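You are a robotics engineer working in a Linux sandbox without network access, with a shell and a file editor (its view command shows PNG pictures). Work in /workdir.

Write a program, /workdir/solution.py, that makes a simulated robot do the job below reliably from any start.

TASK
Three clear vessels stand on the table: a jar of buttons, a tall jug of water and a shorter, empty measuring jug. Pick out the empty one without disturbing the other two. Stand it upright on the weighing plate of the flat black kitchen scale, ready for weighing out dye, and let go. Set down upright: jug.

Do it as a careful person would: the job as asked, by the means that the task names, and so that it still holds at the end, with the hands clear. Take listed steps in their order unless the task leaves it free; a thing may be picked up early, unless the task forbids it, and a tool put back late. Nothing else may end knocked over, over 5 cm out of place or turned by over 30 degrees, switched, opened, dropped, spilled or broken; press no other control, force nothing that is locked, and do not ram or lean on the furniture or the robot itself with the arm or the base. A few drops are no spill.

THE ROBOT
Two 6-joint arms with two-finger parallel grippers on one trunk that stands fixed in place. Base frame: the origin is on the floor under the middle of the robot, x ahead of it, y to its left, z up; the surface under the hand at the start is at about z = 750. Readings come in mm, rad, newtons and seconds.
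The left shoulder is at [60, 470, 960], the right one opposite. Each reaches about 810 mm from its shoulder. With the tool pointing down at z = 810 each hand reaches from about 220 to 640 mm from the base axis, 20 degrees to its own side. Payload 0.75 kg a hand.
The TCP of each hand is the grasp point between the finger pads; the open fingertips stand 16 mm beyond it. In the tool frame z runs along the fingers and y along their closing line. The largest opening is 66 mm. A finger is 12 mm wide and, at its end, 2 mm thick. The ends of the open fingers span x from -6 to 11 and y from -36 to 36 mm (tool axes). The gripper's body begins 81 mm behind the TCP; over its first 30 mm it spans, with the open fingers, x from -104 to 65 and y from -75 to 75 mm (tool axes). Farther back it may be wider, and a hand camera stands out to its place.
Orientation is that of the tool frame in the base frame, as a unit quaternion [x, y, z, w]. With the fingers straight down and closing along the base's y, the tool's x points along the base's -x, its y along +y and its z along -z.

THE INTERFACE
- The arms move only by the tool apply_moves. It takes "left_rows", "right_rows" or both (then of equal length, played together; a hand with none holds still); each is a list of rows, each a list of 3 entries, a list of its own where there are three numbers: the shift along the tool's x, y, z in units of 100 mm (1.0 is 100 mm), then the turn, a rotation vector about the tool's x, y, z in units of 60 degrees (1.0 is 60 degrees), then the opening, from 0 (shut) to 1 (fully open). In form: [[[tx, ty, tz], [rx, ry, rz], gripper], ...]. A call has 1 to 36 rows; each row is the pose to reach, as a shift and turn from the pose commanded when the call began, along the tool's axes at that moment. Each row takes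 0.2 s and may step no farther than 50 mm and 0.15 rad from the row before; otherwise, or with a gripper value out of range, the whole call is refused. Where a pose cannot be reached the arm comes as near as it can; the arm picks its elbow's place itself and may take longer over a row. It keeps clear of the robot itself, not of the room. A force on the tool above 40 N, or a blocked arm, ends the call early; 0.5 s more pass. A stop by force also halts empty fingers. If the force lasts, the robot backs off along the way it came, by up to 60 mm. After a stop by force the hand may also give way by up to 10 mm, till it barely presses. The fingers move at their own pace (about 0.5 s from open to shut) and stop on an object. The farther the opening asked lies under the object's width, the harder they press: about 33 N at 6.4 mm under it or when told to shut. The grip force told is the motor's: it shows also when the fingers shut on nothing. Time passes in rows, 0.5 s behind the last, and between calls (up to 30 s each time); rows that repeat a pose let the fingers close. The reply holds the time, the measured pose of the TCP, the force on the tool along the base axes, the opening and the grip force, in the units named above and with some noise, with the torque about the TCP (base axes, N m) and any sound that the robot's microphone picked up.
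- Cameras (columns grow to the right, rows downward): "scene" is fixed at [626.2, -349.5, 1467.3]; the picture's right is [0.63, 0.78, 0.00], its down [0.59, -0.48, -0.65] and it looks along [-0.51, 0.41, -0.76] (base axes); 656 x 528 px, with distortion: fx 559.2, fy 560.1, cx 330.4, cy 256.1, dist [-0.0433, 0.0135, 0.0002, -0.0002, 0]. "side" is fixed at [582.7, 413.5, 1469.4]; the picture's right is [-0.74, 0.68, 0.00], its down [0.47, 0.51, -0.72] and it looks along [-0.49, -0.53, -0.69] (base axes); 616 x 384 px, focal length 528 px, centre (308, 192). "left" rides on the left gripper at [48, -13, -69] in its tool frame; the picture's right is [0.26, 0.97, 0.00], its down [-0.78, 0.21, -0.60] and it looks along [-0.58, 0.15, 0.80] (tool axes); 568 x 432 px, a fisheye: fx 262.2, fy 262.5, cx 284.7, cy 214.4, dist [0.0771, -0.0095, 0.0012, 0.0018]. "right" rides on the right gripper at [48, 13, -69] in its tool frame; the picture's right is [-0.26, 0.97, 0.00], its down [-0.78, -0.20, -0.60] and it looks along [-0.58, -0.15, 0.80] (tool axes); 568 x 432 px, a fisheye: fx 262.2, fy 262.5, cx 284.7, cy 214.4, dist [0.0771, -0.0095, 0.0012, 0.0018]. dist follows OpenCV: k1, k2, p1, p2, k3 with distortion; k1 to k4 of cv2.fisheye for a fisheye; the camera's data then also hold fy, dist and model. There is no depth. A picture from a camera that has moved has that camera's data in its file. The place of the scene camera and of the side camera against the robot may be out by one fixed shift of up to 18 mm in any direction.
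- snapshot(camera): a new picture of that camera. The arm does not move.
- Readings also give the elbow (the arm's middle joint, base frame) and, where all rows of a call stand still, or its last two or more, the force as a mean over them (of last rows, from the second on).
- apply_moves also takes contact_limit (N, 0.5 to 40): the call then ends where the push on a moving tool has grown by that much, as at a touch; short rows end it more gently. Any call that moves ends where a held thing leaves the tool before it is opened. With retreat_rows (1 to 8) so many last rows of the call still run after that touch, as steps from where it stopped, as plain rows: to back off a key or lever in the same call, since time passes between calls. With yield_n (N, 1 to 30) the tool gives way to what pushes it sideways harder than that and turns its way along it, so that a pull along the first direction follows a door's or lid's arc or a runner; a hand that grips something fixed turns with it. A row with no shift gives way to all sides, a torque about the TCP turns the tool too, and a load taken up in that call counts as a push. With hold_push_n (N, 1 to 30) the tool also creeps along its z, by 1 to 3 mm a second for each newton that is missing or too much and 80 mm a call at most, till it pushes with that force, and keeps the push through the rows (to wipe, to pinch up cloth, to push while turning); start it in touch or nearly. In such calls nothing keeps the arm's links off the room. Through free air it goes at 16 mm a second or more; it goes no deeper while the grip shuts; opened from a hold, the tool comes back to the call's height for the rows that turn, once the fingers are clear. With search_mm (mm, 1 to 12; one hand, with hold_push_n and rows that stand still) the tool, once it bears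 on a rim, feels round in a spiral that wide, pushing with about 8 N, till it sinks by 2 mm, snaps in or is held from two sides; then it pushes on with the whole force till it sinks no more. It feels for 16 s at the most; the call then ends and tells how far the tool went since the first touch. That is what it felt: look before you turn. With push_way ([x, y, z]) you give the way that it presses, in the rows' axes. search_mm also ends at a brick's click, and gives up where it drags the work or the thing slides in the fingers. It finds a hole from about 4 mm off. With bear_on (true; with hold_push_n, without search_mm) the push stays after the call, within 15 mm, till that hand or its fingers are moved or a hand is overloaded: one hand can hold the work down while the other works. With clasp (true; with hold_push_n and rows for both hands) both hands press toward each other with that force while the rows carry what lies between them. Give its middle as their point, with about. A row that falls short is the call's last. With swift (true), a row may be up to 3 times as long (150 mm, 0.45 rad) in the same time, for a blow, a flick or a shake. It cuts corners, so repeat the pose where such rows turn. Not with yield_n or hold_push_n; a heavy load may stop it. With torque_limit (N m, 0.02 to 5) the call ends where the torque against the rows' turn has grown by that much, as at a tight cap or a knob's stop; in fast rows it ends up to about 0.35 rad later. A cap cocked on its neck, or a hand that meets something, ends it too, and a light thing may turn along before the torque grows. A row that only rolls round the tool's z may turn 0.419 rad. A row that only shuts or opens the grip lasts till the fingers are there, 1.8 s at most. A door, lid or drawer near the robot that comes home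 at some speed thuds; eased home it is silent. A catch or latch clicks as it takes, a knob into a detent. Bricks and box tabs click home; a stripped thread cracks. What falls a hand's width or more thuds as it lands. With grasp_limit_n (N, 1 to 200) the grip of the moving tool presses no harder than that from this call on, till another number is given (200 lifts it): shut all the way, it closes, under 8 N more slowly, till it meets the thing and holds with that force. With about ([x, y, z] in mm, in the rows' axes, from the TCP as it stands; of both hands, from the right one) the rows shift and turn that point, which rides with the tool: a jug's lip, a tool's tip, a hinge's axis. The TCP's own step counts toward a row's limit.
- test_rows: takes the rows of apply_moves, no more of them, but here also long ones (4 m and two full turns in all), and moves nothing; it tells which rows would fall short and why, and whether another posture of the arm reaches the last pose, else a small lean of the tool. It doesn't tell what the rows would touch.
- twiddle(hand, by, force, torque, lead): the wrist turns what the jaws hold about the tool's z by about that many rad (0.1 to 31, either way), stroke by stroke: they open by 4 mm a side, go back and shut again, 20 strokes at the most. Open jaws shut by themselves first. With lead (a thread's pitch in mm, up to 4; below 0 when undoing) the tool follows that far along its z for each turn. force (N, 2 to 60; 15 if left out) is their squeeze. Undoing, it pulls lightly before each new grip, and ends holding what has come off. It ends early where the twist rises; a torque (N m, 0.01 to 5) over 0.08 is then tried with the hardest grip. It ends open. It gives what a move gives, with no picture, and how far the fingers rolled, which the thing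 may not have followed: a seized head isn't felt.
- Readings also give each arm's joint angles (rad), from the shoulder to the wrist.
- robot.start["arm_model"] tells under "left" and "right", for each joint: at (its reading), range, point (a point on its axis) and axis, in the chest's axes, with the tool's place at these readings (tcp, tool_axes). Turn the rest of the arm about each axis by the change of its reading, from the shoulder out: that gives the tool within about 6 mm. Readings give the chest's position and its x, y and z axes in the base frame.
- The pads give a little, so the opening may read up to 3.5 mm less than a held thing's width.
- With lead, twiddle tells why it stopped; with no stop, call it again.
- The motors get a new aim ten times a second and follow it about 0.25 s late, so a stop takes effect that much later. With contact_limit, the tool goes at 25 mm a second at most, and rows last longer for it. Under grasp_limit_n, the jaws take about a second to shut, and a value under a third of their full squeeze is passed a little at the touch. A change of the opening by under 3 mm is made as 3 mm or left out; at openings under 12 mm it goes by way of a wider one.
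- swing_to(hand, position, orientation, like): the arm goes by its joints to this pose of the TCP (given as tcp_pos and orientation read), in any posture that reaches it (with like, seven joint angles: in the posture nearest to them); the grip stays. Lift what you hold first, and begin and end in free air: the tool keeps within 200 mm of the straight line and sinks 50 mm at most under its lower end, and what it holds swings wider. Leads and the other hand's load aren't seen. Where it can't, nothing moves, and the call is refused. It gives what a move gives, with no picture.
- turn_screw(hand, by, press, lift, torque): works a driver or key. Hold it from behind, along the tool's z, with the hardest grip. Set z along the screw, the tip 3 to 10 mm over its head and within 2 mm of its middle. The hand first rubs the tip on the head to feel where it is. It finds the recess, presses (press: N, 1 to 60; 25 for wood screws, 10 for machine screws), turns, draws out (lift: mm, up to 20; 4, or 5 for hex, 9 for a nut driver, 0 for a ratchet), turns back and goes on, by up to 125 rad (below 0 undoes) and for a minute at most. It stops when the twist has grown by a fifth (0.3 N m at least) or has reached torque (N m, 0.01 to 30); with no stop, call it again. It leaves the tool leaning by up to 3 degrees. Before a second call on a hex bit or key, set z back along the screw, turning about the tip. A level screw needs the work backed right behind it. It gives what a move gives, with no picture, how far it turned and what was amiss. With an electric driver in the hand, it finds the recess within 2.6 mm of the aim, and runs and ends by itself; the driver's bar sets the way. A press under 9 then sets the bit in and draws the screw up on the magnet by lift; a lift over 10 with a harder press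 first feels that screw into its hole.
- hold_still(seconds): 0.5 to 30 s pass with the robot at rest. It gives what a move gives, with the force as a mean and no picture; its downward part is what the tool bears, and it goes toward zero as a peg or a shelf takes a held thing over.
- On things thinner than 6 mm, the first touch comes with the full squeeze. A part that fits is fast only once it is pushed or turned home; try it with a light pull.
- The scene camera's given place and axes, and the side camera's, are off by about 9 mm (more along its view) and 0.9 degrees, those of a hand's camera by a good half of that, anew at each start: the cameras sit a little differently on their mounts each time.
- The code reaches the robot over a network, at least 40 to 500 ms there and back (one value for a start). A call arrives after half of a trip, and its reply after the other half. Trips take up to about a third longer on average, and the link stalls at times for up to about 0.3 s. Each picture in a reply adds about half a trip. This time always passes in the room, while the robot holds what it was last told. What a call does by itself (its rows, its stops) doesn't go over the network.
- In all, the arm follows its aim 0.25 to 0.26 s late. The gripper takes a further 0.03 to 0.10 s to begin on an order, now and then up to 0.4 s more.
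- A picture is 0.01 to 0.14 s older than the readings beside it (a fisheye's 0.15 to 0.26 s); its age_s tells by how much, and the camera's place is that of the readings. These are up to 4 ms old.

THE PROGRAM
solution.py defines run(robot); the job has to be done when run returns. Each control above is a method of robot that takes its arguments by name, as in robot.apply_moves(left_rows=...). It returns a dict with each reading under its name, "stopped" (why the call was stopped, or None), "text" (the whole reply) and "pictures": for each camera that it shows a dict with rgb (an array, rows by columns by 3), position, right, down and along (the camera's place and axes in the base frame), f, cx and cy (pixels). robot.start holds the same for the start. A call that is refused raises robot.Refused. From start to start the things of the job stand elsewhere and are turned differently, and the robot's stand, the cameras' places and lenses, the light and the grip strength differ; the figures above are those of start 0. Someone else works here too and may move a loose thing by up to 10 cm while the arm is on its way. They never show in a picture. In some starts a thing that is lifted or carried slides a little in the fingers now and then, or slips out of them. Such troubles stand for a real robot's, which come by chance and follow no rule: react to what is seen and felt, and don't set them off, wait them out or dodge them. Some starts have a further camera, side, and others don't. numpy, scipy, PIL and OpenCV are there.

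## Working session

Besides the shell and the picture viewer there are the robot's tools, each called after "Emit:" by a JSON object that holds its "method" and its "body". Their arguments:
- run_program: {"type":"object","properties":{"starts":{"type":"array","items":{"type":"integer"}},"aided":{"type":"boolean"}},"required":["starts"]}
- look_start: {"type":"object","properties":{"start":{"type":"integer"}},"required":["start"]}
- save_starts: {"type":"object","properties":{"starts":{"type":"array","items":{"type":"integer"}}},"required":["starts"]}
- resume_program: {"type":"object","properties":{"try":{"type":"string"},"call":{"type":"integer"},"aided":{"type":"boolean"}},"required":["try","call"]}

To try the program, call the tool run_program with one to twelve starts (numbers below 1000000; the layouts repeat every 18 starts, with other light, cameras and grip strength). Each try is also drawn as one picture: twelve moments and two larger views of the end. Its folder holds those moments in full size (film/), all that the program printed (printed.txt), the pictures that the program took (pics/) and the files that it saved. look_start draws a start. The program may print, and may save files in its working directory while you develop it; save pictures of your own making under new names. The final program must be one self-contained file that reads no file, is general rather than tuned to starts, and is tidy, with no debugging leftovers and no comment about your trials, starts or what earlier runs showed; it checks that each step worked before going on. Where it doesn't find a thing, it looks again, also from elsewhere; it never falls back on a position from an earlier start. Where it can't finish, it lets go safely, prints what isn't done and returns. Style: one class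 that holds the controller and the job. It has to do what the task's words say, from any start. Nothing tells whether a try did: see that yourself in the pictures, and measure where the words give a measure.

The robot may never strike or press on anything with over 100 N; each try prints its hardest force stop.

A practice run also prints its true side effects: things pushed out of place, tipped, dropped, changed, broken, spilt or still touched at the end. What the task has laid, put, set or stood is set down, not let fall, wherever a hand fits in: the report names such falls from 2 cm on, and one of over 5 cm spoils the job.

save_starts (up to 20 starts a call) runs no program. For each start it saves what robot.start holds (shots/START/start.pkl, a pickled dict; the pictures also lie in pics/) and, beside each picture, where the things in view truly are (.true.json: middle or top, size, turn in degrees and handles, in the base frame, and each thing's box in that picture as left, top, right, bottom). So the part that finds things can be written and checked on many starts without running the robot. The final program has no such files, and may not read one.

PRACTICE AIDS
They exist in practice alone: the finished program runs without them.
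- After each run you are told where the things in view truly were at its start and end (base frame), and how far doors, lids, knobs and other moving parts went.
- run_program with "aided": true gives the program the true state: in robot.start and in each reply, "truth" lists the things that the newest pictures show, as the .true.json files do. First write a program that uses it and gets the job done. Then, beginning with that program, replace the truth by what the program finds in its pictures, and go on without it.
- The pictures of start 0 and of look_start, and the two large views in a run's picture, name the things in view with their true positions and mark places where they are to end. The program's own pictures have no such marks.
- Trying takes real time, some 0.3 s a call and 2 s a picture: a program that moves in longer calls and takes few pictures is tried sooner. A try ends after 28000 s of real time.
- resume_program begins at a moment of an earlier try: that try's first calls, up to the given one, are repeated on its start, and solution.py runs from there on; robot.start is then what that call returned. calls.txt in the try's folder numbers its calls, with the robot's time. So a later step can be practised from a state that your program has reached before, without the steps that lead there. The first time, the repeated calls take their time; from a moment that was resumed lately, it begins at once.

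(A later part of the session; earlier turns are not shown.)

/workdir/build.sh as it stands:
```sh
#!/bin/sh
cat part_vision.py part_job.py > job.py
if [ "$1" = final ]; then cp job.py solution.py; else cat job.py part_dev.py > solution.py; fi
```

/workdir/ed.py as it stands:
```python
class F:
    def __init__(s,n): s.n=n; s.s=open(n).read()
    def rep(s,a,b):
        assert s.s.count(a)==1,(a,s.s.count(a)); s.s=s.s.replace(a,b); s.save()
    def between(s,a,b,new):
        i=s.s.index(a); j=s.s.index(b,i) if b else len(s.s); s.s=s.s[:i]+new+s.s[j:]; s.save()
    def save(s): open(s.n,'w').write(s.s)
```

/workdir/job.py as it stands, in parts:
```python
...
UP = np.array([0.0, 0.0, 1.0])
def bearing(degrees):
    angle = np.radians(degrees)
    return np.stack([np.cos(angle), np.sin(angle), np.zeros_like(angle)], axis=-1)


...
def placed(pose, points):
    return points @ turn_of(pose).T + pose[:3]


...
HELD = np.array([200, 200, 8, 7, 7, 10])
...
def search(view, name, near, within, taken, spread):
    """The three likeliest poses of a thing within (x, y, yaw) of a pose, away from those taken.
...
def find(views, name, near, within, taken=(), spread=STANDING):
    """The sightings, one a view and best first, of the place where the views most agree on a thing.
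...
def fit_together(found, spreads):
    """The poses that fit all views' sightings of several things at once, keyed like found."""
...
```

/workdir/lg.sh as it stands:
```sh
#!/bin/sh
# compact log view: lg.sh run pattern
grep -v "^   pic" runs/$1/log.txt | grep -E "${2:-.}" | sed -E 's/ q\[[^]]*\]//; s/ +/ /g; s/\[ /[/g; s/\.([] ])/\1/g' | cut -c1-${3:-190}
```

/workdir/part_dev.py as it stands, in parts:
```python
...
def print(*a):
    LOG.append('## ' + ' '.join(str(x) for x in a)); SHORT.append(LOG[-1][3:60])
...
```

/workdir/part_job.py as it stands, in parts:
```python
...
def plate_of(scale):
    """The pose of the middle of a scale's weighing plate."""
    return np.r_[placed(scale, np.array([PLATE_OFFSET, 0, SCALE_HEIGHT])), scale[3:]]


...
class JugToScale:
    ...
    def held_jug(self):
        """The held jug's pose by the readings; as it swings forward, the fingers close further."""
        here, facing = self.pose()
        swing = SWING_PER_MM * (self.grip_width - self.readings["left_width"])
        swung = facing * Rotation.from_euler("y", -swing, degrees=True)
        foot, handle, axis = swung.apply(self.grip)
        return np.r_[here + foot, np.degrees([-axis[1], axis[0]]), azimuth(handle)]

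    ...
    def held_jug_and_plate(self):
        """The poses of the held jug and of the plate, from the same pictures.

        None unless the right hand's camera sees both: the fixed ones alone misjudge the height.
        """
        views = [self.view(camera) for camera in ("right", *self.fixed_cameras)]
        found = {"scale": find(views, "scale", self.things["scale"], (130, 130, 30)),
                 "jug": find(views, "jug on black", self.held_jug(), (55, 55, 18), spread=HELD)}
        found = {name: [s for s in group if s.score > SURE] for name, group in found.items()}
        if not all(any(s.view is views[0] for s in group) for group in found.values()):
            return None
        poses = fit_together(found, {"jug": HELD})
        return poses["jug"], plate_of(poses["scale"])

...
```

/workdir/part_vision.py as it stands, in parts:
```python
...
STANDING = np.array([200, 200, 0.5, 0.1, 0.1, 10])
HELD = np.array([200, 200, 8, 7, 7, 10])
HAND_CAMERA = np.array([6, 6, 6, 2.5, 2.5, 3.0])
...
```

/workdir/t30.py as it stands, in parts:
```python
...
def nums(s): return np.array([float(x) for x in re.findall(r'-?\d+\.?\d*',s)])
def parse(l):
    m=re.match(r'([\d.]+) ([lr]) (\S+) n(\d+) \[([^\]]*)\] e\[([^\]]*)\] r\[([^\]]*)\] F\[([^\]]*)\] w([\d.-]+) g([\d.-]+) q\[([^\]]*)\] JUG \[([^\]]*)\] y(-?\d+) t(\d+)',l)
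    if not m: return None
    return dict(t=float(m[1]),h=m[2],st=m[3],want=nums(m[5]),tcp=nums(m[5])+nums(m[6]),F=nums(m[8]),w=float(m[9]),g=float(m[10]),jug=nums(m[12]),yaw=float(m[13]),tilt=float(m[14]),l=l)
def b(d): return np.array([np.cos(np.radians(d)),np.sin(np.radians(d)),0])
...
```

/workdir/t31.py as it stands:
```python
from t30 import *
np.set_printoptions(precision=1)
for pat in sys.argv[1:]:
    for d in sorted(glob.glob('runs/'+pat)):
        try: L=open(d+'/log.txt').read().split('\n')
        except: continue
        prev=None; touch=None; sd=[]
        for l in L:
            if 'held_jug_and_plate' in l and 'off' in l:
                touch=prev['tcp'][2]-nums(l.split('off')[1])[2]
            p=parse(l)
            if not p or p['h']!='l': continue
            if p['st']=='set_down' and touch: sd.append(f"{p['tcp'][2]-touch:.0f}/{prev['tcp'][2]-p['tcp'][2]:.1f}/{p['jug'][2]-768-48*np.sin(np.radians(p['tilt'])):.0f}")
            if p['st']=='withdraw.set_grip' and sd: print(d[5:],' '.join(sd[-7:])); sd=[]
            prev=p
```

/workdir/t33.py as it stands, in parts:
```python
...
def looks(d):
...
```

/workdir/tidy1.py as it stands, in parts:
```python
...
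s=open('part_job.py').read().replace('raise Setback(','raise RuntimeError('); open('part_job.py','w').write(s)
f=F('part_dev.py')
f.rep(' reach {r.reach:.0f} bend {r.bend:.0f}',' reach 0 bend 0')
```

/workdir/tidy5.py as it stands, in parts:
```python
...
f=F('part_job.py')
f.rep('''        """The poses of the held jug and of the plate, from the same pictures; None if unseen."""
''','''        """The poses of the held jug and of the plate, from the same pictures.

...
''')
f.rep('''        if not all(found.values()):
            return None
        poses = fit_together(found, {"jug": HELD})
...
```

```bash
cd /workdir && cat > t34.py <<'EOF'
from t33 import *
np.set_printoptions(precision=1)
out=[]
for pat in sys.argv[2:]:
  for d in sorted(glob.glob('runs/'+pat)):
    for i,(j,V,T) in enumerate(looks(d)):
        views=list(V.values()); exp=j.held_jug()
        found={"scale": find(views, "scale", j.things["scale"], (130, 130, 30)),"jug": find(views, "jug on black", exp, (55, 55, 18), spread=HELD)}
        t=T['dye jug']; true=np.array(t['centre'])-14.5*bearing(t['yaw'])-np.array(T['kitchen scale pan']['top'])
        for sure in (0.46,0.42):
            f={n:[s for s in g if s.score>sure] for n,g in found.items()}
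            if not all(f.values()): out.append((d,i,sure,None,None,None)); continue
            close=any(s.view is views[0] for s in f['jug'])
            for zs in (8,3,1.5,0.7):
                H=HELD.astype(float); H[2]=zs
                P=fit_together(f,{'jug':H}); e=placed(P['jug'],72*UP)-plate_of(P['scale'])[:3]-true
                out.append((d,i,sure,zs,close,np.r_[e,np.hypot(*P['jug'][3:5])-t['tilt']]))
pickle.dump(out,open(sys.argv[1],'wb'))
EOF
(python t34.py o1.pkl '014*' '013*' '008*' '011_start3*' &) ; python t34.py o2.pkl '010*' '011_start[457]*'; sleep 8; cat > t35.py <<'EOF'
import pickle,numpy as np
np.set_printoptions(precision=1,suppress=True)
O=pickle.load(open('o1.pkl','rb'))+pickle.load(open('o2.pkl','rb'))
for sure in (0.46,0.42):
    print('sure',sure,'none',sum(o[2]==sure and o[3] is None for o in O))
    for close in (True,False):
        for zs in (8,3,1.5,0.7):
            E=np.array([o[5] for o in O if o[2:5]==(sure,zs,close)])
            if len(E):
                xy=np.hypot(E[:,0],E[:,1])
                print(' close',close,'zs',zs,'n',len(E),f'xy med {np.median(xy):.1f} p90 {np.percentile(xy,90):.1f} max {xy.max():.1f} | z mean {E[:,2].mean():.1f} min {E[:,2].min():.1f} max {E[:,2].max():.1f} | tip rms {np.sqrt((E[:,3]**2).mean()):.1f} max {abs(E[:,3]).max():.1f}')
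EOF
python t35.py
```

```text
sure 0.46 none 2
 close True zs 8 n 55 xy med 2.2 p90 4.4 max 9.2 | z mean 4.0 min -1.5 max 12.6 | tip rms 0.9 max 2.5
 close True zs 3 n 55 xy med 2.2 p90 4.4 max 9.1 | z mean 4.0 min -1.1 max 12.6 | tip rms 0.9 max 2.5
 close True zs 1.5 n 55 xy med 1.9 p90 4.5 max 8.9 | z mean 3.9 min -1.2 max 13.0 | tip rms 0.9 max 2.5
 close True zs 0.7 n 55 xy med 2.2 p90 5.1 max 9.3 | z mean 3.9 min -4.5 max 13.8 | tip rms 0.9 max 2.3
 close False zs 8 n 8 xy med 5.5 p90 20.3 max 20.8 | z mean -4.5 min -39.7 max 14.1 | tip rms 2.2 max 5.3
 close False zs 3 n 8 xy med 5.0 p90 14.6 max 17.5 | z mean -1.4 min -24.5 max 15.1 | tip rms 2.0 max 4.7
 close False zs 1.5 n 8 xy med 4.9 p90 12.9 max 16.0 | z mean -0.2 min -17.0 max 15.3 | tip rms 1.9 max 4.4
 close False zs 0.7 n 8 xy med 4.8 p90 12.3 max 15.5 | z mean 0.2 min -14.4 max 15.3 | tip rms 1.9 max 4.3
sure 0.42 none 2
 close True zs 8 n 57 xy med 2.5 p90 8.1 max 17.7 | z mean 3.3 min -4.0 max 12.6 | tip rms 1.2 max 5.3
 close True zs 3 n 57 xy med 2.6 p90 8.1 max 17.7 | z mean 3.3 min -3.4 max 12.6 | tip rms 1.2 max 5.3
 close True zs 1.5 n 57 xy med 2.8 p90 8.4 max 17.9 | z mean 3.3 min -4.2 max 13.0 | tip rms 1.2 max 5.3
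 close True zs 0.7 n 57 xy med 3.0 p90 8.2 max 18.1 | z mean 3.5 min -9.2 max 13.4 | tip rms 1.3 max 5.2
 close False zs 8 n 6 xy med 5.4 p90 8.9 max 9.1 | z mean 3.9 min -8.7 max 14.1 | tip rms 1.0 max 1.4
 close False zs 3 n 6 xy med 4.2 p90 9.7 max 10.1 | z mean 2.3 min -10.0 max 15.1 | tip rms 0.9 max 1.4
 close False zs 1.5 n 6 xy med 3.9 p90 10.3 max 11.1 | z mean 1.5 min -11.5 max 15.3 | tip rms 0.9 max 1.4
 close False zs 0.7 n 6 xy med 3.9 p90 10.5 max 11.5 | z mean 1.2 min -12.3 max 15.3 | tip rms 0.9 max 1.4
```

```bash
cd /workdir && cat > tidy6.py <<'EOF'
from ed import F
f=F('part_job.py')
f.rep('''        """The poses of the held jug and of the plate, from the same pictures.

        None unless the right hand's camera sees both: the fixed ones alone misjudge the height.
        """
''','''        """The poses of the held jug and of the plate, from the same pictures; None if unseen."""
''')
f.rep('''        if not all(any(s.view is views[0] for s in group) for group in found.values()):
''','''        if not all(found.values()):
''')
f=F('part_vision.py')
f.rep('HELD = np.array([200, 200, 8, 7, 7, 10])','HELD = np.array([200, 200, 2, 7, 7, 10])')
EOF
python tidy6.py && ./build.sh; (python t32.py '014*' '013*' '008*' '011_start3*' > o1.txt 2>&1 &) ; python t32.py '010*' '011_start[457]*' > o2.txt 2>&1; sleep 12; cat o1.txt o2.txt | sed -E 's/ [0-9,]+\]/]/g'
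```

```text
014_start110 [t20 None ] [t20 [-20 -2] e[4 -2]] [t20 [-19 -4] e[-6 -3]] [t1 [-1 -2] e[-0 -0]] [t1 [-1 -3] e[-4 -1]]
013_start102 [t2 [1 -2] e[1 -2]]
013_start110 [t21 [-19 -8] e[-3 1]] [t3 [-4 -1] e[2 -1]] [t5 [-8 -3] e[-1 0]]
008_start19 [t4 [3] e[3 -2]] [t1 [-0 -1] e[3 -1]]
008_start20 [t19 [-19 -3] e[-3 1]] [t19 [-18 -3] e[2 -2]] [t1 [-1 -3] e[1 -2]]
008_start21 [t6 [-5 -4] e[1 3 -8]] [t0 [-1] e[1 1]]
008_start23 [t12 [-12 -2] e[1 -0 -1]] [t0 [-2 -1] e[-0 -1]]
008_start24 [t7 [-1 -7] e[0 -0]] [t1 [1] e[1 -0]]
008_start25 [t5 [-5] e[1 0]] [t2 [0] e[2 0]]
011_start36 [t4 [-3 -1] e[5 2 -1]] [t4 [4 -7] e[13  7 -12]] [t8 [-6] e[5  1 -13]] [t2 [-0 -1] e[3  1 -11]]
011_start37 [t3 [-3] e[2 -0]]
010_start26 [t5 [-3 -4] e[0 -1]] [t1 [0] e[1 -2]]
010_start27 [t5 [-1 -4] e[2 -1]] [t1 [0] e[2 -2]] [t1 [0] e[4 -3]] [t1 [-0] e[2 -1]] [t1 [-0] e[4 -3]]
010_start28 [t12 [-11 -4] e[2 -0]] [t1 [-1 -1] e[-0 0]]
010_start29 [t4 [-0 -4] e[0 -1]] [t5 [1 -5] e[0 -1]]
010_start30 [t2 [0] e[-1 -2]] [t2 [1] e[0 -2]]
010_start31 [t12 [-11 -5] e[-0 0]] [t2 [-1] e[-0 -0]] [t2 [-1] e[0 -0]]
010_start32 [t11 [-11 -5] e[3 1]] [t1 [0 -1] e[-1 2]]
010_start34 [t5 [3 -1] e[3 -2]] [t5 None] [t5 [3 -2] e[2 -0]]
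010_start35 [t5 [-3 -3] e[1 -2]] [t0 [1] e[3 -3]]
010_start39 [t9 [-8 -2] e[4 -0 -4]] [t1 [-1 -0] e[1 -1]]
011_start40 [t3 [-2 -2] e[3 -1]] [t2 [-2 -2] e[2 -1]]
011_start47 [t7 [2 -7] e[-1 -1]] [t1 [-0 -0] e[-1 -1]]
011_start51 [t11 [-6 -9] e[0 -1]] [t0 [1] e[2 -1]]
011_start55 [t3 [2] e[-0 -0]] [t3 [2] e[1 -0]]
011_start57 [t2 [-1 -4] e[-9 0]] [t2 [1 -1] e[-10 -1 ]]
011_start75 [t10 [-10 ] e[0 -1]] [t6 [-7 -2] e[-3 0]] [t1 [-0] e[-1 0]]
```

Emit:
{"method": "run_program", "body": {"starts": [110,57,200,201,202,203,204,205], "aided": true}}

```text
start 110: the program ran to its end; ended at 126 s after 84 calls; force stops 0; side effects: none; picture: runs/015_start110/film.png
truly, at the start (base frame, mm): dye jug middle [283.0, 213.0, 822.0], turned 45.0 degrees; kitchen scale pan top [338.0, -140.0, 768.0], turned -90.0 degrees; lid middle [340.0, 40.0, 917.0], turned -90.0 degrees; button jar middle [340.0, 40.0, 832.0], turned -90.0 degrees; kitchen scale middle [320.0, -140.0, 759.0], turned -90.0 degrees; button middle [352.0, 19.0, 757.0], turned -110.0 degrees; button middle [328.0, 19.0, 757.0], turned -160.0 degrees; kitchen scale tare button middle [234.0, -195.0, 769.0], slid to -0.0 (shut 0.0, open 2.0); button middle [340.0, 40.0, 757.0], turned 0.0 degrees; water jug middle [364.0, 420.0, 855.0], turned 0.0 degrees; button middle [364.0, 40.0, 757.0], turned -60.0 degrees; button middle [316.0, 40.0, 757.0], turned 150.0 degrees; button middle [352.0, 61.0, 757.0], turned 50.0 degrees; button middle [328.0, 61.0, 757.0], turned 100.0 degrees; row counter count key middle [459.0, 214.0, 771.0], slid to -0.0 (shut 0.0, open 2.0); row counter reset key middle [459.0, 180.0, 771.0], slid to -0.0 (shut 0.0, open 2.0)
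truly, at the end (base frame, mm): dye jug middle [346.0, -153.0, 840.0], turned -62.0 degrees; kitchen scale pan top [338.0, -140.0, 768.0], turned -90.0 degrees; lid middle [340.0, 40.0, 917.0], turned -90.0 degrees; kitchen scale tare button middle [234.0, -195.0, 769.0], slid to -0.0 (shut 0.0, open 2.0); button jar middle [340.0, 40.0, 832.0], turned -90.0 degrees; water jug middle [364.0, 420.0, 855.0], turned 0.0 degrees; kitchen scale middle [320.0, -140.0, 759.0], turned -90.0 degrees; row counter count key middle [459.0, 214.0, 771.0], slid to -0.0 (shut 0.0, open 2.0); row counter reset key middle [459.0, 180.0, 771.0], slid to -0.0 (shut 0.0, open 2.0); warp beam middle [533.0, -238.0, 764.0], turned to -0.0 degrees (shut 0.0, open -14.0); button middle [328.0, 61.0, 757.0], turned 100.0 degrees; button middle [352.0, 61.0, 757.0], turned 50.0 degrees; button middle [316.0, 40.0, 757.0], turned 150.0 degrees; row counter middle [470.0, 200.0, 759.0], turned -90.0 degrees; button middle [340.0, 40.0, 757.0], turned 0.0 degrees; button middle [364.0, 40.0, 757.0], turned -60.0 degrees
truly, parts that move: kitchen scale tare button slides from 0 (shut) to 2 (open) mm: -0 at the start, -0 to -0 on the way, -0 at the end; row counter count key slides from 0 (shut) to 2 (open) mm: -0 at the start, -0 to -0 on the way, -0 at the end; row counter reset key slides from 0 (shut) to 2 (open) mm: -0 at the start, -0 to -0 on the way, -0 at the end; warp beam turns from 0 (shut) to -14 (open) degrees: -0 at the start, -0 to -0 on the way, -0 at the end; warp beam wing nut turns from 0 (shut) to 180 (open) degrees: 0 at the start, 0 to 0 on the way, 0 at the end
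Setback: the jug is not seen where it stood. / Done: the empty jug stands on the weighing plate.

start 57: the program ran to its end; ended at 149 s after 82 calls; force stops 0; side effects: none; picture: runs/015_start57/film.png
truly, at the start (base frame, mm): dye jug middle [267.0, 163.0, 822.0], turned 21.0 degrees; kitchen scale pan top [338.0, -190.0, 768.0], turned -90.0 degrees; lid middle [340.0, -10.0, 917.0], turned -90.0 degrees; button jar middle [340.0, -10.0, 832.0], turned -90.0 degrees; button middle [352.0, 11.0, 757.0], turned 50.0 degrees; button middle [328.0, 11.0, 757.0], turned 100.0 degrees; row counter reset key middle [459.0, 130.0, 771.0], slid to -0.0 (shut 0.0, open 2.0); kitchen scale middle [320.0, -190.0, 759.0], turned -90.0 degrees; button middle [340.0, -10.0, 757.0], turned 0.0 degrees; button middle [364.0, -10.0, 757.0], turned -60.0 degrees; button middle [315.0, -10.0, 757.0], turned 150.0 degrees; row counter count key middle [459.0, 164.0, 771.0], slid to -0.0 (shut 0.0, open 2.0); button middle [352.0, -31.0, 757.0], turned -110.0 degrees; button middle [328.0, -31.0, 757.0], turned -160.0 degrees; row counter middle [470.0, 150.0, 759.0], turned -90.0 degrees; kitchen scale tare button middle [234.0, -245.0, 769.0], slid to -0.0 (shut 0.0, open 2.0)
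truly, at the end (base frame, mm): dye jug middle [352.0, -203.0, 840.0], turned -53.0 degrees; kitchen scale pan top [338.0, -190.0, 768.0], turned -90.0 degrees; warp beam middle [533.0, -288.0, 764.0], turned to -0.0 degrees (shut 0.0, open -14.0); lid middle [340.0, -10.0, 917.0], turned -90.0 degrees; kitchen scale middle [320.0, -190.0, 759.0], turned -90.0 degrees; kitchen scale tare button middle [234.0, -245.0, 769.0], slid to -0.0 (shut 0.0, open 2.0); water jug middle [364.0, 370.0, 855.0], turned 0.0 degrees; grooved heddle bar middle [633.0, -313.0, 781.0], turned 166.0 degrees; warp thread middle [676.0, -356.0, 773.0]; warp thread middle [677.0, -350.0, 773.0]; warp thread middle [678.0, -346.0, 773.0]; warp thread middle [679.0, -362.0, 773.0]; warp thread middle [680.0, -340.0, 773.0]; warp thread middle [681.0, -335.0, 773.0]; warp thread middle [682.0, -369.0, 773.0]; warp thread middle [683.0, -330.0, 773.0]
truly, parts that move: row counter reset key slides from 0 (shut) to 2 (open) mm: -0 at the start, -0 to -0 on the way, -0 at the end; row counter count key slides from 0 (shut) to 2 (open) mm: -0 at the start, -0 to -0 on the way, -0 at the end; kitchen scale tare button slides from 0 (shut) to 2 (open) mm: -0 at the start, -0 to -0 on the way, -0 at the end; warp beam wing nut turns from 0 (shut) to 180 (open) degrees: 0 at the start, 0 to 0 on the way, 0 at the end; warp beam turns from 0 (shut) to -14 (open) degrees: -0 at the start, -0 to -0 on the way, -0 at the end
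Setback: the jug slipped out of the fingers. / Done: the empty jug stands on the weighing plate.

start 200: the program ran to its end; ended at 95 s after 53 calls; force stops 0; side effects: none; picture: runs/015_start200/film.png
truly, at the start (base frame, mm): dye jug middle [283.0, 213.0, 822.0], turned 45.0 degrees; kitchen scale pan top [338.0, -140.0, 768.0], turned -90.0 degrees; lid middle [340.0, 40.0, 917.0], turned -90.0 degrees; button jar middle [340.0, 40.0, 832.0], turned -90.0 degrees; kitchen scale middle [320.0, -140.0, 759.0], turned -90.0 degrees; button middle [352.0, 19.0, 757.0], turned -110.0 degrees; button middle [328.0, 19.0, 757.0], turned -160.0 degrees; button middle [340.0, 40.0, 757.0], turned 0.0 degrees; button middle [365.0, 40.0, 757.0], turned -60.0 degrees; button middle [316.0, 40.0, 757.0], turned 150.0 degrees; kitchen scale tare button middle [234.0, -195.0, 769.0], slid to -0.0 (shut 0.0, open 2.0); button middle [352.0, 61.0, 757.0], turned 50.0 degrees; button middle [328.0, 61.0, 757.0], turned 100.0 degrees; warp beam wing nut middle [576.0, -69.0, 764.0], turned to 0.0 degrees (shut 0.0, open 180.0); warp beam middle [533.0, -238.0, 764.0], turned to -0.0 degrees (shut 0.0, open -14.0); row counter reset key middle [459.0, 180.0, 771.0], slid to -0.0 (shut 0.0, open 2.0)
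truly, at the end (base frame, mm): dye jug middle [344.0, -129.0, 840.0], turned 52.0 degrees; kitchen scale pan top [338.0, -140.0, 768.0], turned -90.0 degrees; lid middle [340.0, 40.0, 917.0], turned -90.0 degrees; warp beam middle [533.0, -238.0, 764.0], turned to -0.0 degrees (shut 0.0, open -14.0); kitchen scale middle [320.0, -140.0, 759.0], turned -90.0 degrees; kitchen scale tare button middle [234.0, -195.0, 769.0], slid to -0.0 (shut 0.0, open 2.0); grooved heddle bar middle [633.0, -263.0, 781.0], turned 166.0 degrees; button jar middle [340.0, 40.0, 832.0], turned -90.0 degrees; water jug middle [364.0, 420.0, 855.0], turned 0.0 degrees; warp thread middle [676.0, -306.0, 773.0]; warp thread middle [677.0, -300.0, 773.0]; warp thread middle [678.0, -296.0, 773.0]; warp thread middle [679.0, -312.0, 773.0]; warp thread middle [680.0, -290.0, 773.0]; warp thread middle [681.0, -285.0, 773.0]; warp thread middle [682.0, -319.0, 773.0]
truly, parts that move: kitchen scale tare button slides from 0 (shut) to 2 (open) mm: -0 at the start, -0 to -0 on the way, -0 at the end; warp beam wing nut turns from 0 (shut) to 180 (open) degrees: 0 at the start, 0 to 0 on the way, 0 at the end; warp beam turns from 0 (shut) to -14 (open) degrees: -0 at the start, -0 to -0 on the way, -0 at the end; row counter reset key slides from 0 (shut) to 2 (open) mm: -0 at the start, -0 to -0 on the way, -0 at the end; row counter count key slides from 0 (shut) to 2 (open) mm: -0 at the start, -0 to -0 on the way, -0 at the end
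Done: the empty jug stands on the weighing plate.

start 201: the program ran to its end; ended at 95 s after 58 calls; force stops 0; side effects: none; picture: runs/015_start201/film.png
truly, at the start (base frame, mm): dye jug middle [267.0, 163.0, 822.0], turned 21.0 degrees; kitchen scale pan top [338.0, -190.0, 768.0], turned -90.0 degrees; lid middle [340.0, -10.0, 917.0], turned -90.0 degrees; kitchen scale middle [320.0, -190.0, 759.0], turned -90.0 degrees; button jar middle [340.0, -10.0, 832.0], turned -90.0 degrees; kitchen scale tare button middle [234.0, -245.0, 769.0], slid to -0.0 (shut 0.0, open 2.0); button middle [352.0, -31.0, 757.0], turned -110.0 degrees; button middle [328.0, -31.0, 757.0], turned -160.0 degrees; warp beam middle [533.0, -288.0, 764.0], turned to -0.0 degrees (shut 0.0, open -14.0); button middle [364.0, -10.0, 757.0], turned -60.0 degrees; button middle [340.0, -10.0, 757.0], turned 0.0 degrees; button middle [328.0, 11.0, 757.0], turned 100.0 degrees; button middle [315.0, -10.0, 757.0], turned 150.0 degrees; button middle [352.0, 11.0, 757.0], turned 50.0 degrees; warp beam wing nut middle [576.0, -119.0, 764.0], turned to 0.0 degrees (shut 0.0, open 180.0); row counter reset key middle [459.0, 130.0, 771.0], slid to -0.0 (shut 0.0, open 2.0)
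truly, at the end (base frame, mm): dye jug middle [340.0, -206.0, 840.0], turned -96.0 degrees; kitchen scale pan top [338.0, -190.0, 768.0], turned -90.0 degrees; warp beam middle [533.0, -288.0, 764.0], turned to -0.0 degrees (shut 0.0, open -14.0); lid middle [340.0, -10.0, 917.0], turned -90.0 degrees; kitchen scale middle [320.0, -190.0, 759.0], turned -90.0 degrees; kitchen scale tare button middle [234.0, -245.0, 769.0], slid to -0.0 (shut 0.0, open 2.0); grooved heddle bar middle [633.0, -313.0, 781.0], turned 166.0 degrees; water jug middle [364.0, 370.0, 855.0], turned 0.0 degrees; warp thread middle [676.0, -356.0, 773.0]; warp thread middle [677.0, -350.0, 773.0]; warp thread middle [678.0, -346.0, 773.0]; warp thread middle [679.0, -362.0, 773.0]; warp thread middle [680.0, -340.0, 773.0]; warp thread middle [681.0, -335.0, 773.0]; warp thread middle [682.0, -369.0, 773.0]; warp thread middle [683.0, -330.0, 773.0]
truly, parts that move: kitchen scale tare button slides from 0 (shut) to 2 (open) mm: -0 at the start, -0 to -0 on the way, -0 at the end; warp beam turns from 0 (shut) to -14 (open) degrees: -0 at the start, -0 to -0 on the way, -0 at the end; warp beam wing nut turns from 0 (shut) to 180 (open) degrees: 0 at the start, 0 to 0 on the way, 0 at the end; row counter reset key slides from 0 (shut) to 2 (open) mm: -0 at the start, -0 to -0 on the way, -0 at the end; row counter count key slides from 0 (shut) to 2 (open) mm: -0 at the start, -0 to -0 on the way, -0 at the end
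Done: the empty jug stands on the weighing plate.

start 202: the program ran to its end; ended at 97 s after 58 calls; force stops 0; side effects: none; picture: runs/015_start202/film.png
truly, at the start (base frame, mm): dye jug middle [327.0, 241.0, 822.0], turned -139.0 degrees; kitchen scale pan top [338.0, -140.0, 768.0], turned -90.0 degrees; lid middle [340.0, 40.0, 917.0], turned -90.0 degrees; button jar middle [340.0, 40.0, 832.0], turned -90.0 degrees; kitchen scale middle [320.0, -140.0, 759.0], turned -90.0 degrees; button middle [352.0, 19.0, 757.0], turned -110.0 degrees; button middle [328.0, 19.0, 757.0], turned -160.0 degrees; button middle [340.0, 40.0, 757.0], turned 0.0 degrees; button middle [365.0, 40.0, 757.0], turned -60.0 degrees; button middle [316.0, 40.0, 757.0], turned 150.0 degrees; button middle [352.0, 61.0, 757.0], turned 50.0 degrees; button middle [328.0, 61.0, 757.0], turned 100.0 degrees; kitchen scale tare button middle [234.0, -195.0, 769.0], slid to -0.0 (shut 0.0, open 2.0); row counter reset key middle [459.0, 180.0, 771.0], slid to -0.0 (shut 0.0, open 2.0); row counter count key middle [459.0, 214.0, 771.0], slid to -0.0 (shut 0.0, open 2.0); warp beam wing nut middle [576.0, -69.0, 764.0], turned to 0.0 degrees (shut 0.0, open 180.0)
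truly, at the end (base frame, mm): dye jug middle [337.0, -130.0, 840.0], turned 90.0 degrees; kitchen scale pan top [338.0, -140.0, 768.0], turned -90.0 degrees; lid middle [340.0, 40.0, 917.0], turned -90.0 degrees; warp beam middle [533.0, -238.0, 764.0], turned to -0.0 degrees (shut 0.0, open -14.0); kitchen scale middle [320.0, -140.0, 759.0], turned -90.0 degrees; kitchen scale tare button middle [234.0, -195.0, 769.0], slid to -0.0 (shut 0.0, open 2.0); grooved heddle bar middle [633.0, -263.0, 781.0], turned 166.0 degrees; button jar middle [340.0, 40.0, 832.0], turned -90.0 degrees; water jug middle [364.0, 420.0, 855.0], turned 0.0 degrees; warp thread middle [676.0, -306.0, 773.0]; warp thread middle [677.0, -300.0, 773.0]; warp thread middle [678.0, -296.0, 773.0]; warp thread middle [680.0, -290.0, 773.0]; warp thread middle [679.0, -312.0, 773.0]; warp thread middle [681.0, -285.0, 773.0]; warp thread middle [683.0, -280.0, 773.0]
truly, parts that move: kitchen scale tare button slides from 0 (shut) to 2 (open) mm: -0 at the start, -0 to -0 on the way, -0 at the end; row counter reset key slides from 0 (shut) to 2 (open) mm: -0 at the start, -0 to -0 on the way, -0 at the end; row counter count key slides from 0 (shut) to 2 (open) mm: -0 at the start, -0 to -0 on the way, -0 at the end; warp beam wing nut turns from 0 (shut) to 180 (open) degrees: 0 at the start, 0 to 0 on the way, 0 at the end; warp beam turns from 0 (shut) to -14 (open) degrees: -0 at the start, -0 to -0 on the way, -0 at the end
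Done: the empty jug stands on the weighing plate.

start 203: the program ran to its end; ended at 107 s after 58 calls; force stops 0; side effects: none; picture: runs/015_start203/film.png
truly, at the start (base frame, mm): dye jug middle [360.0, 277.0, 822.0], turned 10.0 degrees; kitchen scale pan top [388.0, -90.0, 768.0], turned -90.0 degrees; lid middle [390.0, 90.0, 917.0], turned -90.0 degrees; water jug middle [414.0, 470.0, 855.0], turned 0.0 degrees; kitchen scale middle [370.0, -90.0, 759.0], turned -90.0 degrees; button jar middle [390.0, 90.0, 832.0], turned -90.0 degrees; kitchen scale tare button middle [284.0, -145.0, 769.0], slid to -0.0 (shut 0.0, open 2.0); row counter count key middle [509.0, 264.0, 771.0], slid to -0.0 (shut 0.0, open 2.0); row counter reset key middle [509.0, 230.0, 771.0], slid to -0.0 (shut 0.0, open 2.0); button middle [378.0, 69.0, 757.0], turned -160.0 degrees; button middle [402.0, 69.0, 757.0], turned -110.0 degrees; row counter middle [520.0, 250.0, 759.0], turned -90.0 degrees; button middle [366.0, 90.0, 757.0], turned 150.0 degrees; button middle [390.0, 90.0, 757.0], turned 0.0 degrees; button middle [414.0, 90.0, 757.0], turned -60.0 degrees; button middle [378.0, 111.0, 757.0], turned 100.0 degrees
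truly, at the end (base frame, mm): dye jug middle [395.0, -105.0, 840.0], turned -75.0 degrees; kitchen scale pan top [388.0, -90.0, 768.0], turned -90.0 degrees; lid middle [390.0, 90.0, 917.0], turned -90.0 degrees; warp beam middle [583.0, -188.0, 764.0], turned to -0.0 degrees (shut 0.0, open -14.0); kitchen scale middle [370.0, -90.0, 759.0], turned -90.0 degrees; kitchen scale tare button middle [284.0, -145.0, 769.0], slid to -0.0 (shut 0.0, open 2.0); grooved heddle bar middle [683.0, -212.0, 781.0], turned 166.0 degrees; button jar middle [390.0, 90.0, 832.0], turned -90.0 degrees; warp thread middle [726.0, -256.0, 773.0]; warp thread middle [727.0, -250.0, 773.0]; warp thread middle [728.0, -246.0, 773.0]; warp thread middle [729.0, -262.0, 773.0]; warp thread middle [730.0, -240.0, 773.0]; warp thread middle [731.0, -235.0, 773.0]; warp thread middle [733.0, -230.0, 773.0]; warp thread middle [732.0, -269.0, 773.0]
truly, parts that move: kitchen scale tare button slides from 0 (shut) to 2 (open) mm: -0 at the start, -0 to -0 on the way, -0 at the end; row counter count key slides from 0 (shut) to 2 (open) mm: -0 at the start, -0 to -0 on the way, -0 at the end; row counter reset key slides from 0 (shut) to 2 (open) mm: -0 at the start, -0 to -0 on the way, -0 at the end; warp beam turns from 0 (shut) to -14 (open) degrees: -0 at the start, -0 to -0 on the way, -0 at the end; warp beam wing nut turns from 0 (shut) to 180 (open) degrees: 0 at the start, 0 to 0 on the way, 0 at the end
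Done: the empty jug stands on the weighing plate.

start 204: the program ran to its end; ended at 99 s after 58 calls; force stops 0; side effects: none; picture: runs/015_start204/film.png
truly, at the start (base frame, mm): dye jug middle [335.0, 247.0, 822.0], turned 177.0 degrees; kitchen scale pan top [338.0, -140.0, 768.0], turned -90.0 degrees; lid middle [340.0, 40.0, 917.0], turned -90.0 degrees; button jar middle [340.0, 40.0, 832.0], turned -90.0 degrees; water jug middle [364.0, 420.0, 855.0], turned 0.0 degrees; row counter count key middle [459.0, 214.0, 771.0], slid to -0.0 (shut 0.0, open 2.0); kitchen scale middle [320.0, -140.0, 759.0], turned -90.0 degrees; row counter reset key middle [459.0, 180.0, 771.0], slid to -0.0 (shut 0.0, open 2.0); kitchen scale tare button middle [234.0, -195.0, 769.0], slid to -0.0 (shut 0.0, open 2.0); button middle [328.0, 19.0, 757.0], turned -160.0 degrees; button middle [316.0, 40.0, 757.0], turned 150.0 degrees; button middle [352.0, 19.0, 757.0], turned -110.0 degrees; row counter middle [470.0, 200.0, 759.0], turned -90.0 degrees; button middle [340.0, 40.0, 757.0], turned 0.0 degrees; button middle [328.0, 61.0, 757.0], turned 100.0 degrees; button middle [364.0, 40.0, 757.0], turned -60.0 degrees
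truly, at the end (base frame, mm): dye jug middle [333.0, -126.0, 840.0], turned 107.0 degrees; kitchen scale pan top [338.0, -140.0, 768.0], turned -90.0 degrees; lid middle [340.0, 40.0, 917.0], turned -90.0 degrees; warp beam middle [533.0, -238.0, 764.0], turned to -0.0 degrees (shut 0.0, open -14.0); kitchen scale middle [320.0, -140.0, 759.0], turned -90.0 degrees; kitchen scale tare button middle [234.0, -195.0, 769.0], slid to -0.0 (shut 0.0, open 2.0); grooved heddle bar middle [633.0, -262.0, 781.0], turned 166.0 degrees; button jar middle [340.0, 40.0, 832.0], turned -90.0 degrees; water jug middle [364.0, 420.0, 855.0], turned 0.0 degrees; warp thread middle [676.0, -306.0, 773.0]; warp thread middle [677.0, -300.0, 773.0]; warp thread middle [678.0, -296.0, 773.0]; warp thread middle [679.0, -312.0, 773.0]; warp thread middle [680.0, -290.0, 773.0]; warp thread middle [681.0, -285.0, 773.0]; warp thread middle [683.0, -280.0, 773.0]
truly, parts that move: row counter count key slides from 0 (shut) to 2 (open) mm: -0 at the start, -0 to -0 on the way, -0 at the end; row counter reset key slides from 0 (shut) to 2 (open) mm: -0 at the start, -0 to -0 on the way, -0 at the end; kitchen scale tare button slides from 0 (shut) to 2 (open) mm: -0 at the start, -0 to -0 on the way, -0 at the end; warp beam wing nut turns from 0 (shut) to 180 (open) degrees: 0 at the start, 0 to 0 on the way, 0 at the end; warp beam turns from 0 (shut) to -14 (open) degrees: -0 at the start, -0 to -0 on the way, -0 at the end
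Done: the empty jug stands on the weighing plate.

start 205: the program ran to its end; ended at 110 s after 57 calls; force stops 0; side effects: none; picture: runs/015_start205/film.png
truly, at the start (base frame, mm): dye jug middle [275.0, 233.0, 822.0], turned -2.0 degrees; kitchen scale pan top [338.0, -90.0, 768.0], turned -90.0 degrees; lid middle [340.0, 90.0, 917.0], turned -90.0 degrees; water jug middle [364.0, 470.0, 855.0], turned 0.0 degrees; kitchen scale middle [320.0, -90.0, 759.0], turned -90.0 degrees; button jar middle [340.0, 90.0, 832.0], turned -90.0 degrees; row counter count key middle [459.0, 264.0, 771.0], slid to -0.0 (shut 0.0, open 2.0); kitchen scale tare button middle [234.0, -145.0, 769.0], slid to -0.0 (shut 0.0, open 2.0); row counter reset key middle [459.0, 230.0, 771.0], slid to -0.0 (shut 0.0, open 2.0); row counter middle [470.0, 250.0, 759.0], turned -90.0 degrees; button middle [352.0, 69.0, 757.0], turned -110.0 degrees; button middle [328.0, 69.0, 757.0], turned -160.0 degrees; red yarn sample card middle [480.0, 440.0, 751.0], turned -92.0 degrees; knot of waste yarn middle [559.0, 378.0, 757.0]; button middle [340.0, 90.0, 757.0], turned 0.0 degrees; button middle [365.0, 90.0, 757.0], turned -60.0 degrees
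truly, at the end (base frame, mm): dye jug middle [339.0, -99.0, 840.0], turned -101.0 degrees; kitchen scale pan top [338.0, -90.0, 768.0], turned -90.0 degrees; lid middle [340.0, 90.0, 917.0], turned -90.0 degrees; warp beam middle [533.0, -188.0, 764.0], turned to -0.0 degrees (shut 0.0, open -14.0); kitchen scale middle [320.0, -90.0, 759.0], turned -90.0 degrees; button jar middle [340.0, 90.0, 832.0], turned -90.0 degrees; kitchen scale tare button middle [234.0, -145.0, 769.0], slid to -0.0 (shut 0.0, open 2.0); grooved heddle bar middle [633.0, -213.0, 781.0], turned 166.0 degrees; warp thread middle [676.0, -256.0, 773.0]; warp thread middle [677.0, -250.0, 773.0]; warp thread middle [678.0, -246.0, 773.0]; warp thread middle [679.0, -262.0, 773.0]; warp thread middle [680.0, -240.0, 773.0]; warp thread middle [681.0, -235.0, 773.0]; button middle [328.0, 111.0, 757.0], turned 100.0 degrees; warp thread middle [682.0, -269.0, 773.0]
truly, parts that move: row counter count key slides from 0 (shut) to 2 (open) mm: -0 at the start, -0 to -0 on the way, -0 at the end; kitchen scale tare button slides from 0 (shut) to 2 (open) mm: -0 at the start, -0 to -0 on the way, -0 at the end; row counter reset key slides from 0 (shut) to 2 (open) mm: -0 at the start, -0 to -0 on the way, -0 at the end; warp beam turns from 0 (shut) to -14 (open) degrees: -0 at the start, -0 to -0 on the way, -0 at the end; warp beam wing nut turns from 0 (shut) to 180 (open) degrees: 0 at the start, 0 to 0 on the way, 0 at the end
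Done: the empty jug stands on the weighing plate.
```

```bash
cd /workdir && python rep.py '015*'; cat > t36.py <<'EOF'
from t30 import *
for pat in sys.argv[1:]:
    for d in sorted(glob.glob('runs/'+pat)):
        L=open(d+'/log.txt').read().split('\n'); prev=None; o=[]; jar=False
        for l in L:
            p=parse(l)
            if 'JAR' in l and not jar: jar=True; o.append('JARMOVED@'+l[:30])
            if not p or p['h']!='l': continue
            if p['st']=='withdraw.set_grip' and prev['st']=='set_down':
                o.append(f"release clr {prev['jug'][2]-768-48*np.sin(np.radians(prev['tilt'])):.0f} t{prev['tilt']:.0f} Fz{prev['F'][2]:.0f} shift {np.linalg.norm((p['jug']-prev['jug'])[:2]):.0f} drop {prev['tcp'][2]-p['tcp'][2]:.0f}")
            if 'left the tool' in l: o.append(f"SLIP@{p['t']} from {prev['jug']} to {p['jug']} t{p['tilt']:.0f}")
            prev=p
        print(d[5:],' | '.join(o))
EOF
python t36.py '015*'; ./lg.sh 015_start57 "plan_|pinch|carry" 170 | head -12
```

```text
015_start110 PLAN t40 h-110 gap33 r0 b0 Setback: the jug is not seen where it stood. PLAN t40 h15 gap32 r0 b0 w3.1 g32 CNone C[9 -30 50][-2 -6] CNone C[-6 -3 31][-1 -0] DONE => [1 0 0] y-62 t0 F27
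015_start200 PLAN t40 h-110 gap32 r0 b0 w7.7 g30 C[12 -45 48][-12 -5] C[4 -0 48][0 -0] DONE => [-3  0  0] y52 t0 F33
015_start201 PLAN t50 h20 gap19 r0 b0 w9.5 g32 C[7 -10 60][-1 -5] C[1 1 44][0 -0] DONE => [ 4 -2  0] y-96 t0 F34
015_start202 PLAN t30 h30 gap20 r0 b0 w5.3 g21 C[6 7 39][2 -1] C[0 -0 47][2 -1] DONE => [-1 -4  0] y90 t0 F30
015_start203 PLAN t35 h0 gap26 r0 b0 w4.6 g24 C[7 -22 50][-9 -0] C[-4 0 44][-0 0] DONE => [ 3 -1  0] y-75 t0 F28
015_start204 PLAN t45 h-10 gap28 r0 b0 STOP:pinch:d): the force on the tool chan w6.3 g28 C[21 -36 39][-8 -7] C[3 -1 53][-0 -0] DONE => [-1  0  0] y107 t0 F30
015_start205 PLAN t25 h-10 gap40 r0 b0 w2.6 g31 C[4 -2 42][-2 2] DONE => [4 5 0] y-101 t0 F21
015_start57 PLAN t50 h20 gap19 r0 b0 w10.6 g24 STOP:carry.reach:): the held thing left the too Setback: the jug slipped out of the fingers. PLAN t45 h-10 gap26 r0 b0 w7.5 g24 C[-1 -14 49][-3 -3] C[-2 -1 45][0 -0] DONE => [ 5 -1  0] y-53 t0 F37
015_start110 release clr 0 t3 Fz6 shift 2 drop 10
015_start200 release clr 1 t1 Fz-1 shift 1 drop -0
015_start201 release clr 0 t1 Fz9 shift 2 drop 1
015_start202 release clr 0 t3 Fz4 shift 1 drop 2
015_start203 release clr 0 t1 Fz6 shift 2 drop 11
015_start204 release clr 0 t2 Fz8 shift 2 drop 8
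015_start205 release clr 0 t0 Fz8 shift 0 drop 16
015_start57 SLIP@46.7 from [251. 153. 751.] to [263. 126. 750.] t0 | release clr 0 t1 Fz6 shift 0 drop 2
 plan_carry [0.4s] tilt 50.0 h [20 -2 -24 -46 -63 -67 -72 -76 -82 -87] gap 19 reach 0 bend 0 lift 85.0 rad 161 cost 668
42.3 l pinch n14 [284 108 875] e[2.6 2.6 2.3] r[-0.3 -0.2 0.4] F[-0 -4 6] w65.8 g0.1 JUG [253.5 157.8 750 ] y21 t0 
44.0 l pinch.set_grip n3 [286 111 877] e[0.3 0.2 -0.5] r[0.1 -0.2 -0.1] F[-1 -2 6] w10.6 g24.1 JUG [251 152.6 751 ] y26 t1 
46.7 l carry.reach n7 [284 108 960] e[-0.2 1.9 -19 ] r[2.4 0.6 -0.2] F[-0 0 0] w0.0 g17.4 JUG [263.1 126 750 ] y16 t0 stopped in row 7 (left hand): the held thing left th
48.1 l carry.reach n3 [284 108 960] e[0.1 0.9 -11.4] r[1.7 0.5 -0.1] F[1 -5 -8] w0.0 g17.1 JUG [263.1 126 750 ] y16 t0 
 plan_carry [0.4s] tilt 45.0 h [-10 -32 -54 -63 -65 -69 -73 -78 -83 -89] gap 26 reach 0 bend 0 lift 85.0 rad 162 cost 721
87.4 l pinch n13 [260 66 876] e[-0.9 1.3 -0.6] r[0.4 0.1 0 ] F[-2 3 6] w65.6 g0.1 JUG [263.1 126 750 ] y16 t0 
89.2 l pinch.set_grip n3 [259 67 875] e[-0.2 0.2 -2.1] r[0.2 0.1 0.1] F[-1 10 2] w7.5 g24.1 JUG [255.8 122.1 752 ] y24 t2 
91.3 l carry.reach n7 [260 66 960] e[-1.3 0.6 -17.7] r[1.8 0.4 -0 ] F[-0 -0 -10] w7.5 g24.3 JUG [256.8 123.1 823 ] y24 t3 
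92.6 l carry.reach n3 [260 66 960] e[-0.5 -0.5 -1.7] r[0.4 0.1 0.1] F[1 -1 -11] w7.5 g24.4 JUG [257.8 120.1 837 ] y24 t2 
94.5 l carry.reach n6 [298 118 960] e[1.7 -2 6.1] r[-1.1 0.3 0.5] F[5 -16 -3] w7.5 g23.9 JUG [317.5 165.5 844 ] y2 t1 
96.3 l carry.reach n5 [353 122 960] e[-2.3 2.5 8.6] r[-0.6 0.1 -0.7] F[-9 9 -1] w7.5 g24.3 JUG [389.5 164.2 849 ] y-21 t2 
```

```bash
cd /workdir && sed -i 's/sd\[-7:\]/sd[-9:]/' t31.py && python t31.py '015*'; ./lg.sh 015_start110 "plan_|under|pinch|held_jug_and|jug on bl" 170 | tail -16;  ./lg.sh 015_start204 "plan_|under|pinch" 170
```

```text
015_start110 26/1.6/22 23/2.3/21 13/10.3/10 8/5.3/4 6/1.8/2 3/2.7/1 3/0.1/1 3/0.4/1 2/0.1/0
015_start200 30/18.0/25 6/24.6/0 5/0.3/0 5/0.3/0 5/-0.1/1
015_start201 42/2.6/38 32/9.8/28 24/8.6/20 14/9.5/9 4/9.7/0 4/0.8/0 4/-0.3/0 4/0.2/0
015_start202 40/7.6/36 28/12.1/24 20/7.4/16 14/6.3/10 9/5.0/4 5/4.1/0 5/0.0/0 4/0.6/0 3/1.0/0
015_start203 36/8.9/31 28/7.1/24 18/10.7/13 9/8.5/5 6/3.7/1 5/0.9/0 4/1.0/1 4/-0.6/0 4/0.2/0
015_start204 46/7.4/40 32/14.1/26 29/3.5/22 19/9.9/12 11/7.4/6 6/5.1/0 6/-0.1/0 6/0.4/-1 6/0.0/0
015_start205 17/2.0/13 11/5.6/7 9/2.7/4 4/4.3/1 4/0.2/0 2/2.1/0 2/0.0/0 2/0.1/0 2/-0.1/0
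015_start57 11/0.3/10 8/2.6/8 8/0.1/8 1/6.9/1 1/0.6/0 -2/2.4/1 -1/-0.5/1 -1/-0.2/1 -1/0.3/0
 jug_under_hand [0.4s] None
 find [1.8s] jug on black 
 plan_carry [0.4s] tilt 40.0 h [15 -7 -29 -51 -68 -73 -78 -84 -90] gap 32 reach 0 bend 0 lift 85.0 rad 162 cost 305
 jug_under_hand [0.4s] [269 250 750.6 0.2 -0.2 44.2]
 jug_under_hand [0.5s] [270 251.2 750.6 0.2 -0.2 44.2]
68.3 l pinch n13 [295 198 876] e[-0.5 0.3 0.1] r[0 -0 -0.5] F[-1 -3 6] w66.0 g0.0 JUG [293.4 250.1 750 ] y43 t0 
69.9 l pinch.set_grip n3 [295 198 876] e[0.2 0.9 -1.9] r[0.1 -0 0.5] F[0 -4 4] w3.1 g32.5 JUG [290.1 258.4 761 ] y47 t9 
 find [1.0s] jug on black 
 held_jug_and_plate [1.3s] None
 find [1.2s] jug on black v0 0.55 [351 -158 -63] | v2 0.46 [365 -153 -60]
 held_jug_and_plate [1.5s] off [9.3 -30.3 50.7] tip [-2.3 -6.6]
 find [0.9s] jug on black 
 held_jug_and_plate [1.1s] None
 find [1.0s] jug on black v0 0.55 [357 -116 -78]
 held_jug_and_plate [1.3s] off [-6 -3.6 31.6] tip [-1.1 -0.2]
 find [3.3s] jug on black v4 0.73 [323 -143 -65] | v2 0.51 [352 -140 -72] | v1 0.44 [356 -135 -55]
 plan_carry [0.4s] tilt 45.0 h [-10 -32 -54 -61 -66 -71 -76 -81 -87] gap 28 reach 0 bend 0 lift 85.0 rad 170 cost 245
 jug_under_hand [0.4s] [336.3 254.7 750.7 0.2 -0.2 -183.3]
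 jug_under_hand [0.4s] [340.9 255.2 750.7 0.2 -0.2 -183.3]
41.0 l pinch n13 [341 196 876] e[-5.5 4.2 -0.1] r[1.4 0.3 -0.7] F[4 -5 -2] w65.7 g0.1 JUG [349.5 246.2 751 ] y177 t1 stopped in row 13 (left hand): the force on the tool 
42.2 l pinch n2 [341 196 876] e[-3.2 3.4 1.3] r[0.2 -0 0.2] F[-7 9 2] w65.7 g0.0 JUG [349.5 246.2 750 ] y177 t0 
44.0 l pinch.set_grip n3 [338 199 877] e[1.3 -1.6 2.5] r[-1.1 -0.1 0.5] F[-4 4 5] w6.3 g28.6 JUG [342.1 249.5 753 ] y-166 t6 
```

```bash
cd /workdir && cat > t37.py <<'EOF'
from t30 import *
np.set_printoptions(precision=2)
R=[]
for d in sorted(glob.glob('runs/00[89]*')+glob.glob('runs/01*')):
    try: L=open(d+'/log.txt').read().split('\n')
    except: continue
    prev=None
    for l in L:
        if 'fit_together' in l and 'pitcher' in l: sj=nums(l.split('jug')[1].split(']')[0])[:3]
        if 'plan_carry' in l and 'tilt' in l:
            tilt=float(re.search(r'tilt ([\d.]+)',l)[1]); H=nums(re.search(r'h \[([^\]]*)\]',l)[1])[0]; before=None
        p=parse(l)
        if not p or p['h']!='l': continue
        if p['st']=='approach.reach': before=p
        if p['st']=='pinch.set_grip':
            A=np.array([b(H),b(H-90)]); off=np.array([3+10*np.tan(np.radians(tilt)),57.5])
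            at=A@(prev['tcp']-before['jug'])-off      # TCP reading against the true jug
            sv=A@(sj-before['jug'])                   # survey error
            mv=A@(p['jug']-before['jug'])
            R.append([*sv,*(at-sv),*mv,p['w'],tilt,(p['yaw']-before['yaw']+180)%360-180,p['tilt']])
        prev=p
R=np.array(R); print(len(R)); print('mean',R.mean(0)); print('sd',R.std(0))
for k,n in ((0,'along'),(1,'radial')):
    X=np.c_[R[:,k],R[:,2+k],np.ones(len(R))]; c,*_=np.linalg.lstsq(X,R[:,4+k],rcond=None)
    print(n,'mv = survey_err*%.2f + correction*%.2f + %.1f'%tuple(c),'resid',(R[:,4+k]-X@c).std().round(1), 'corr(sv,correction)',np.corrcoef(R[:,k],R[:,2+k])[0,1].round(2))
    at=R[:,k]+R[:,2+k]; print('   reading-vs-truth sd',at.std().round(1),'slope of mv on it',np.polyfit(at,R[:,4+k],1))
m=R[:,7]>=35
wres=R[:,6]-np.polyval(np.polyfit(R[m,7],R[m,6],1),R[:,7])
print(np.round(np.c_[R[:,:6],wres,R[:,7:]][m][np.argsort(wres[m])][:8],0))
EOF
python t37.py
```

```text
39
mean [ 0.93 -1.24 -1.47  3.2   0.87  4.82  7.21 40.38 -0.41  3.05]
sd [ 4.36  5.22  7.94  9.33  6.13  5.78  2.65 10.09  8.92  2.3 ]
along mv = survey_err*0.19 + correction*0.52 + 1.5 resid 4.6 corr(sv,correction) -0.17
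   reading-vs-truth sd 8.4 slope of mv on it [0.46 1.11]
radial mv = survey_err*0.62 + correction*0.60 + 3.7 resid 4.3 corr(sv,correction) -0.74
   reading-vs-truth sd 6.5 slope of mv on it [0.6  3.65]
[[ -6.   1. -18.  -9.  -1.  -9.  -4.  40.   4.   9.]
 [  5.   2.  -1.   2.  -4.   9.  -4.  50.   4.   1.]
 [  3.  10. -19.  -6.  -8.   1.  -3.  45.  15.   5.]
 [  2.   1. -19. -11.  -8.  -2.  -2.  45.  17.   6.]
 [  0.  -1.  -2.  10.   1.   9.  -1.  35.  -1.   3.]
 [  0.  -4.  -4.   6.  -6.  -1.  -1.  35.   8.   4.]
 [  4.   0.   1.  -4.  14.  18.  -1.  50. -34.   9.]
 [ -1.   3.  -5.  -2.  -7.   5.  -1.  45.   8.   2.]]
```

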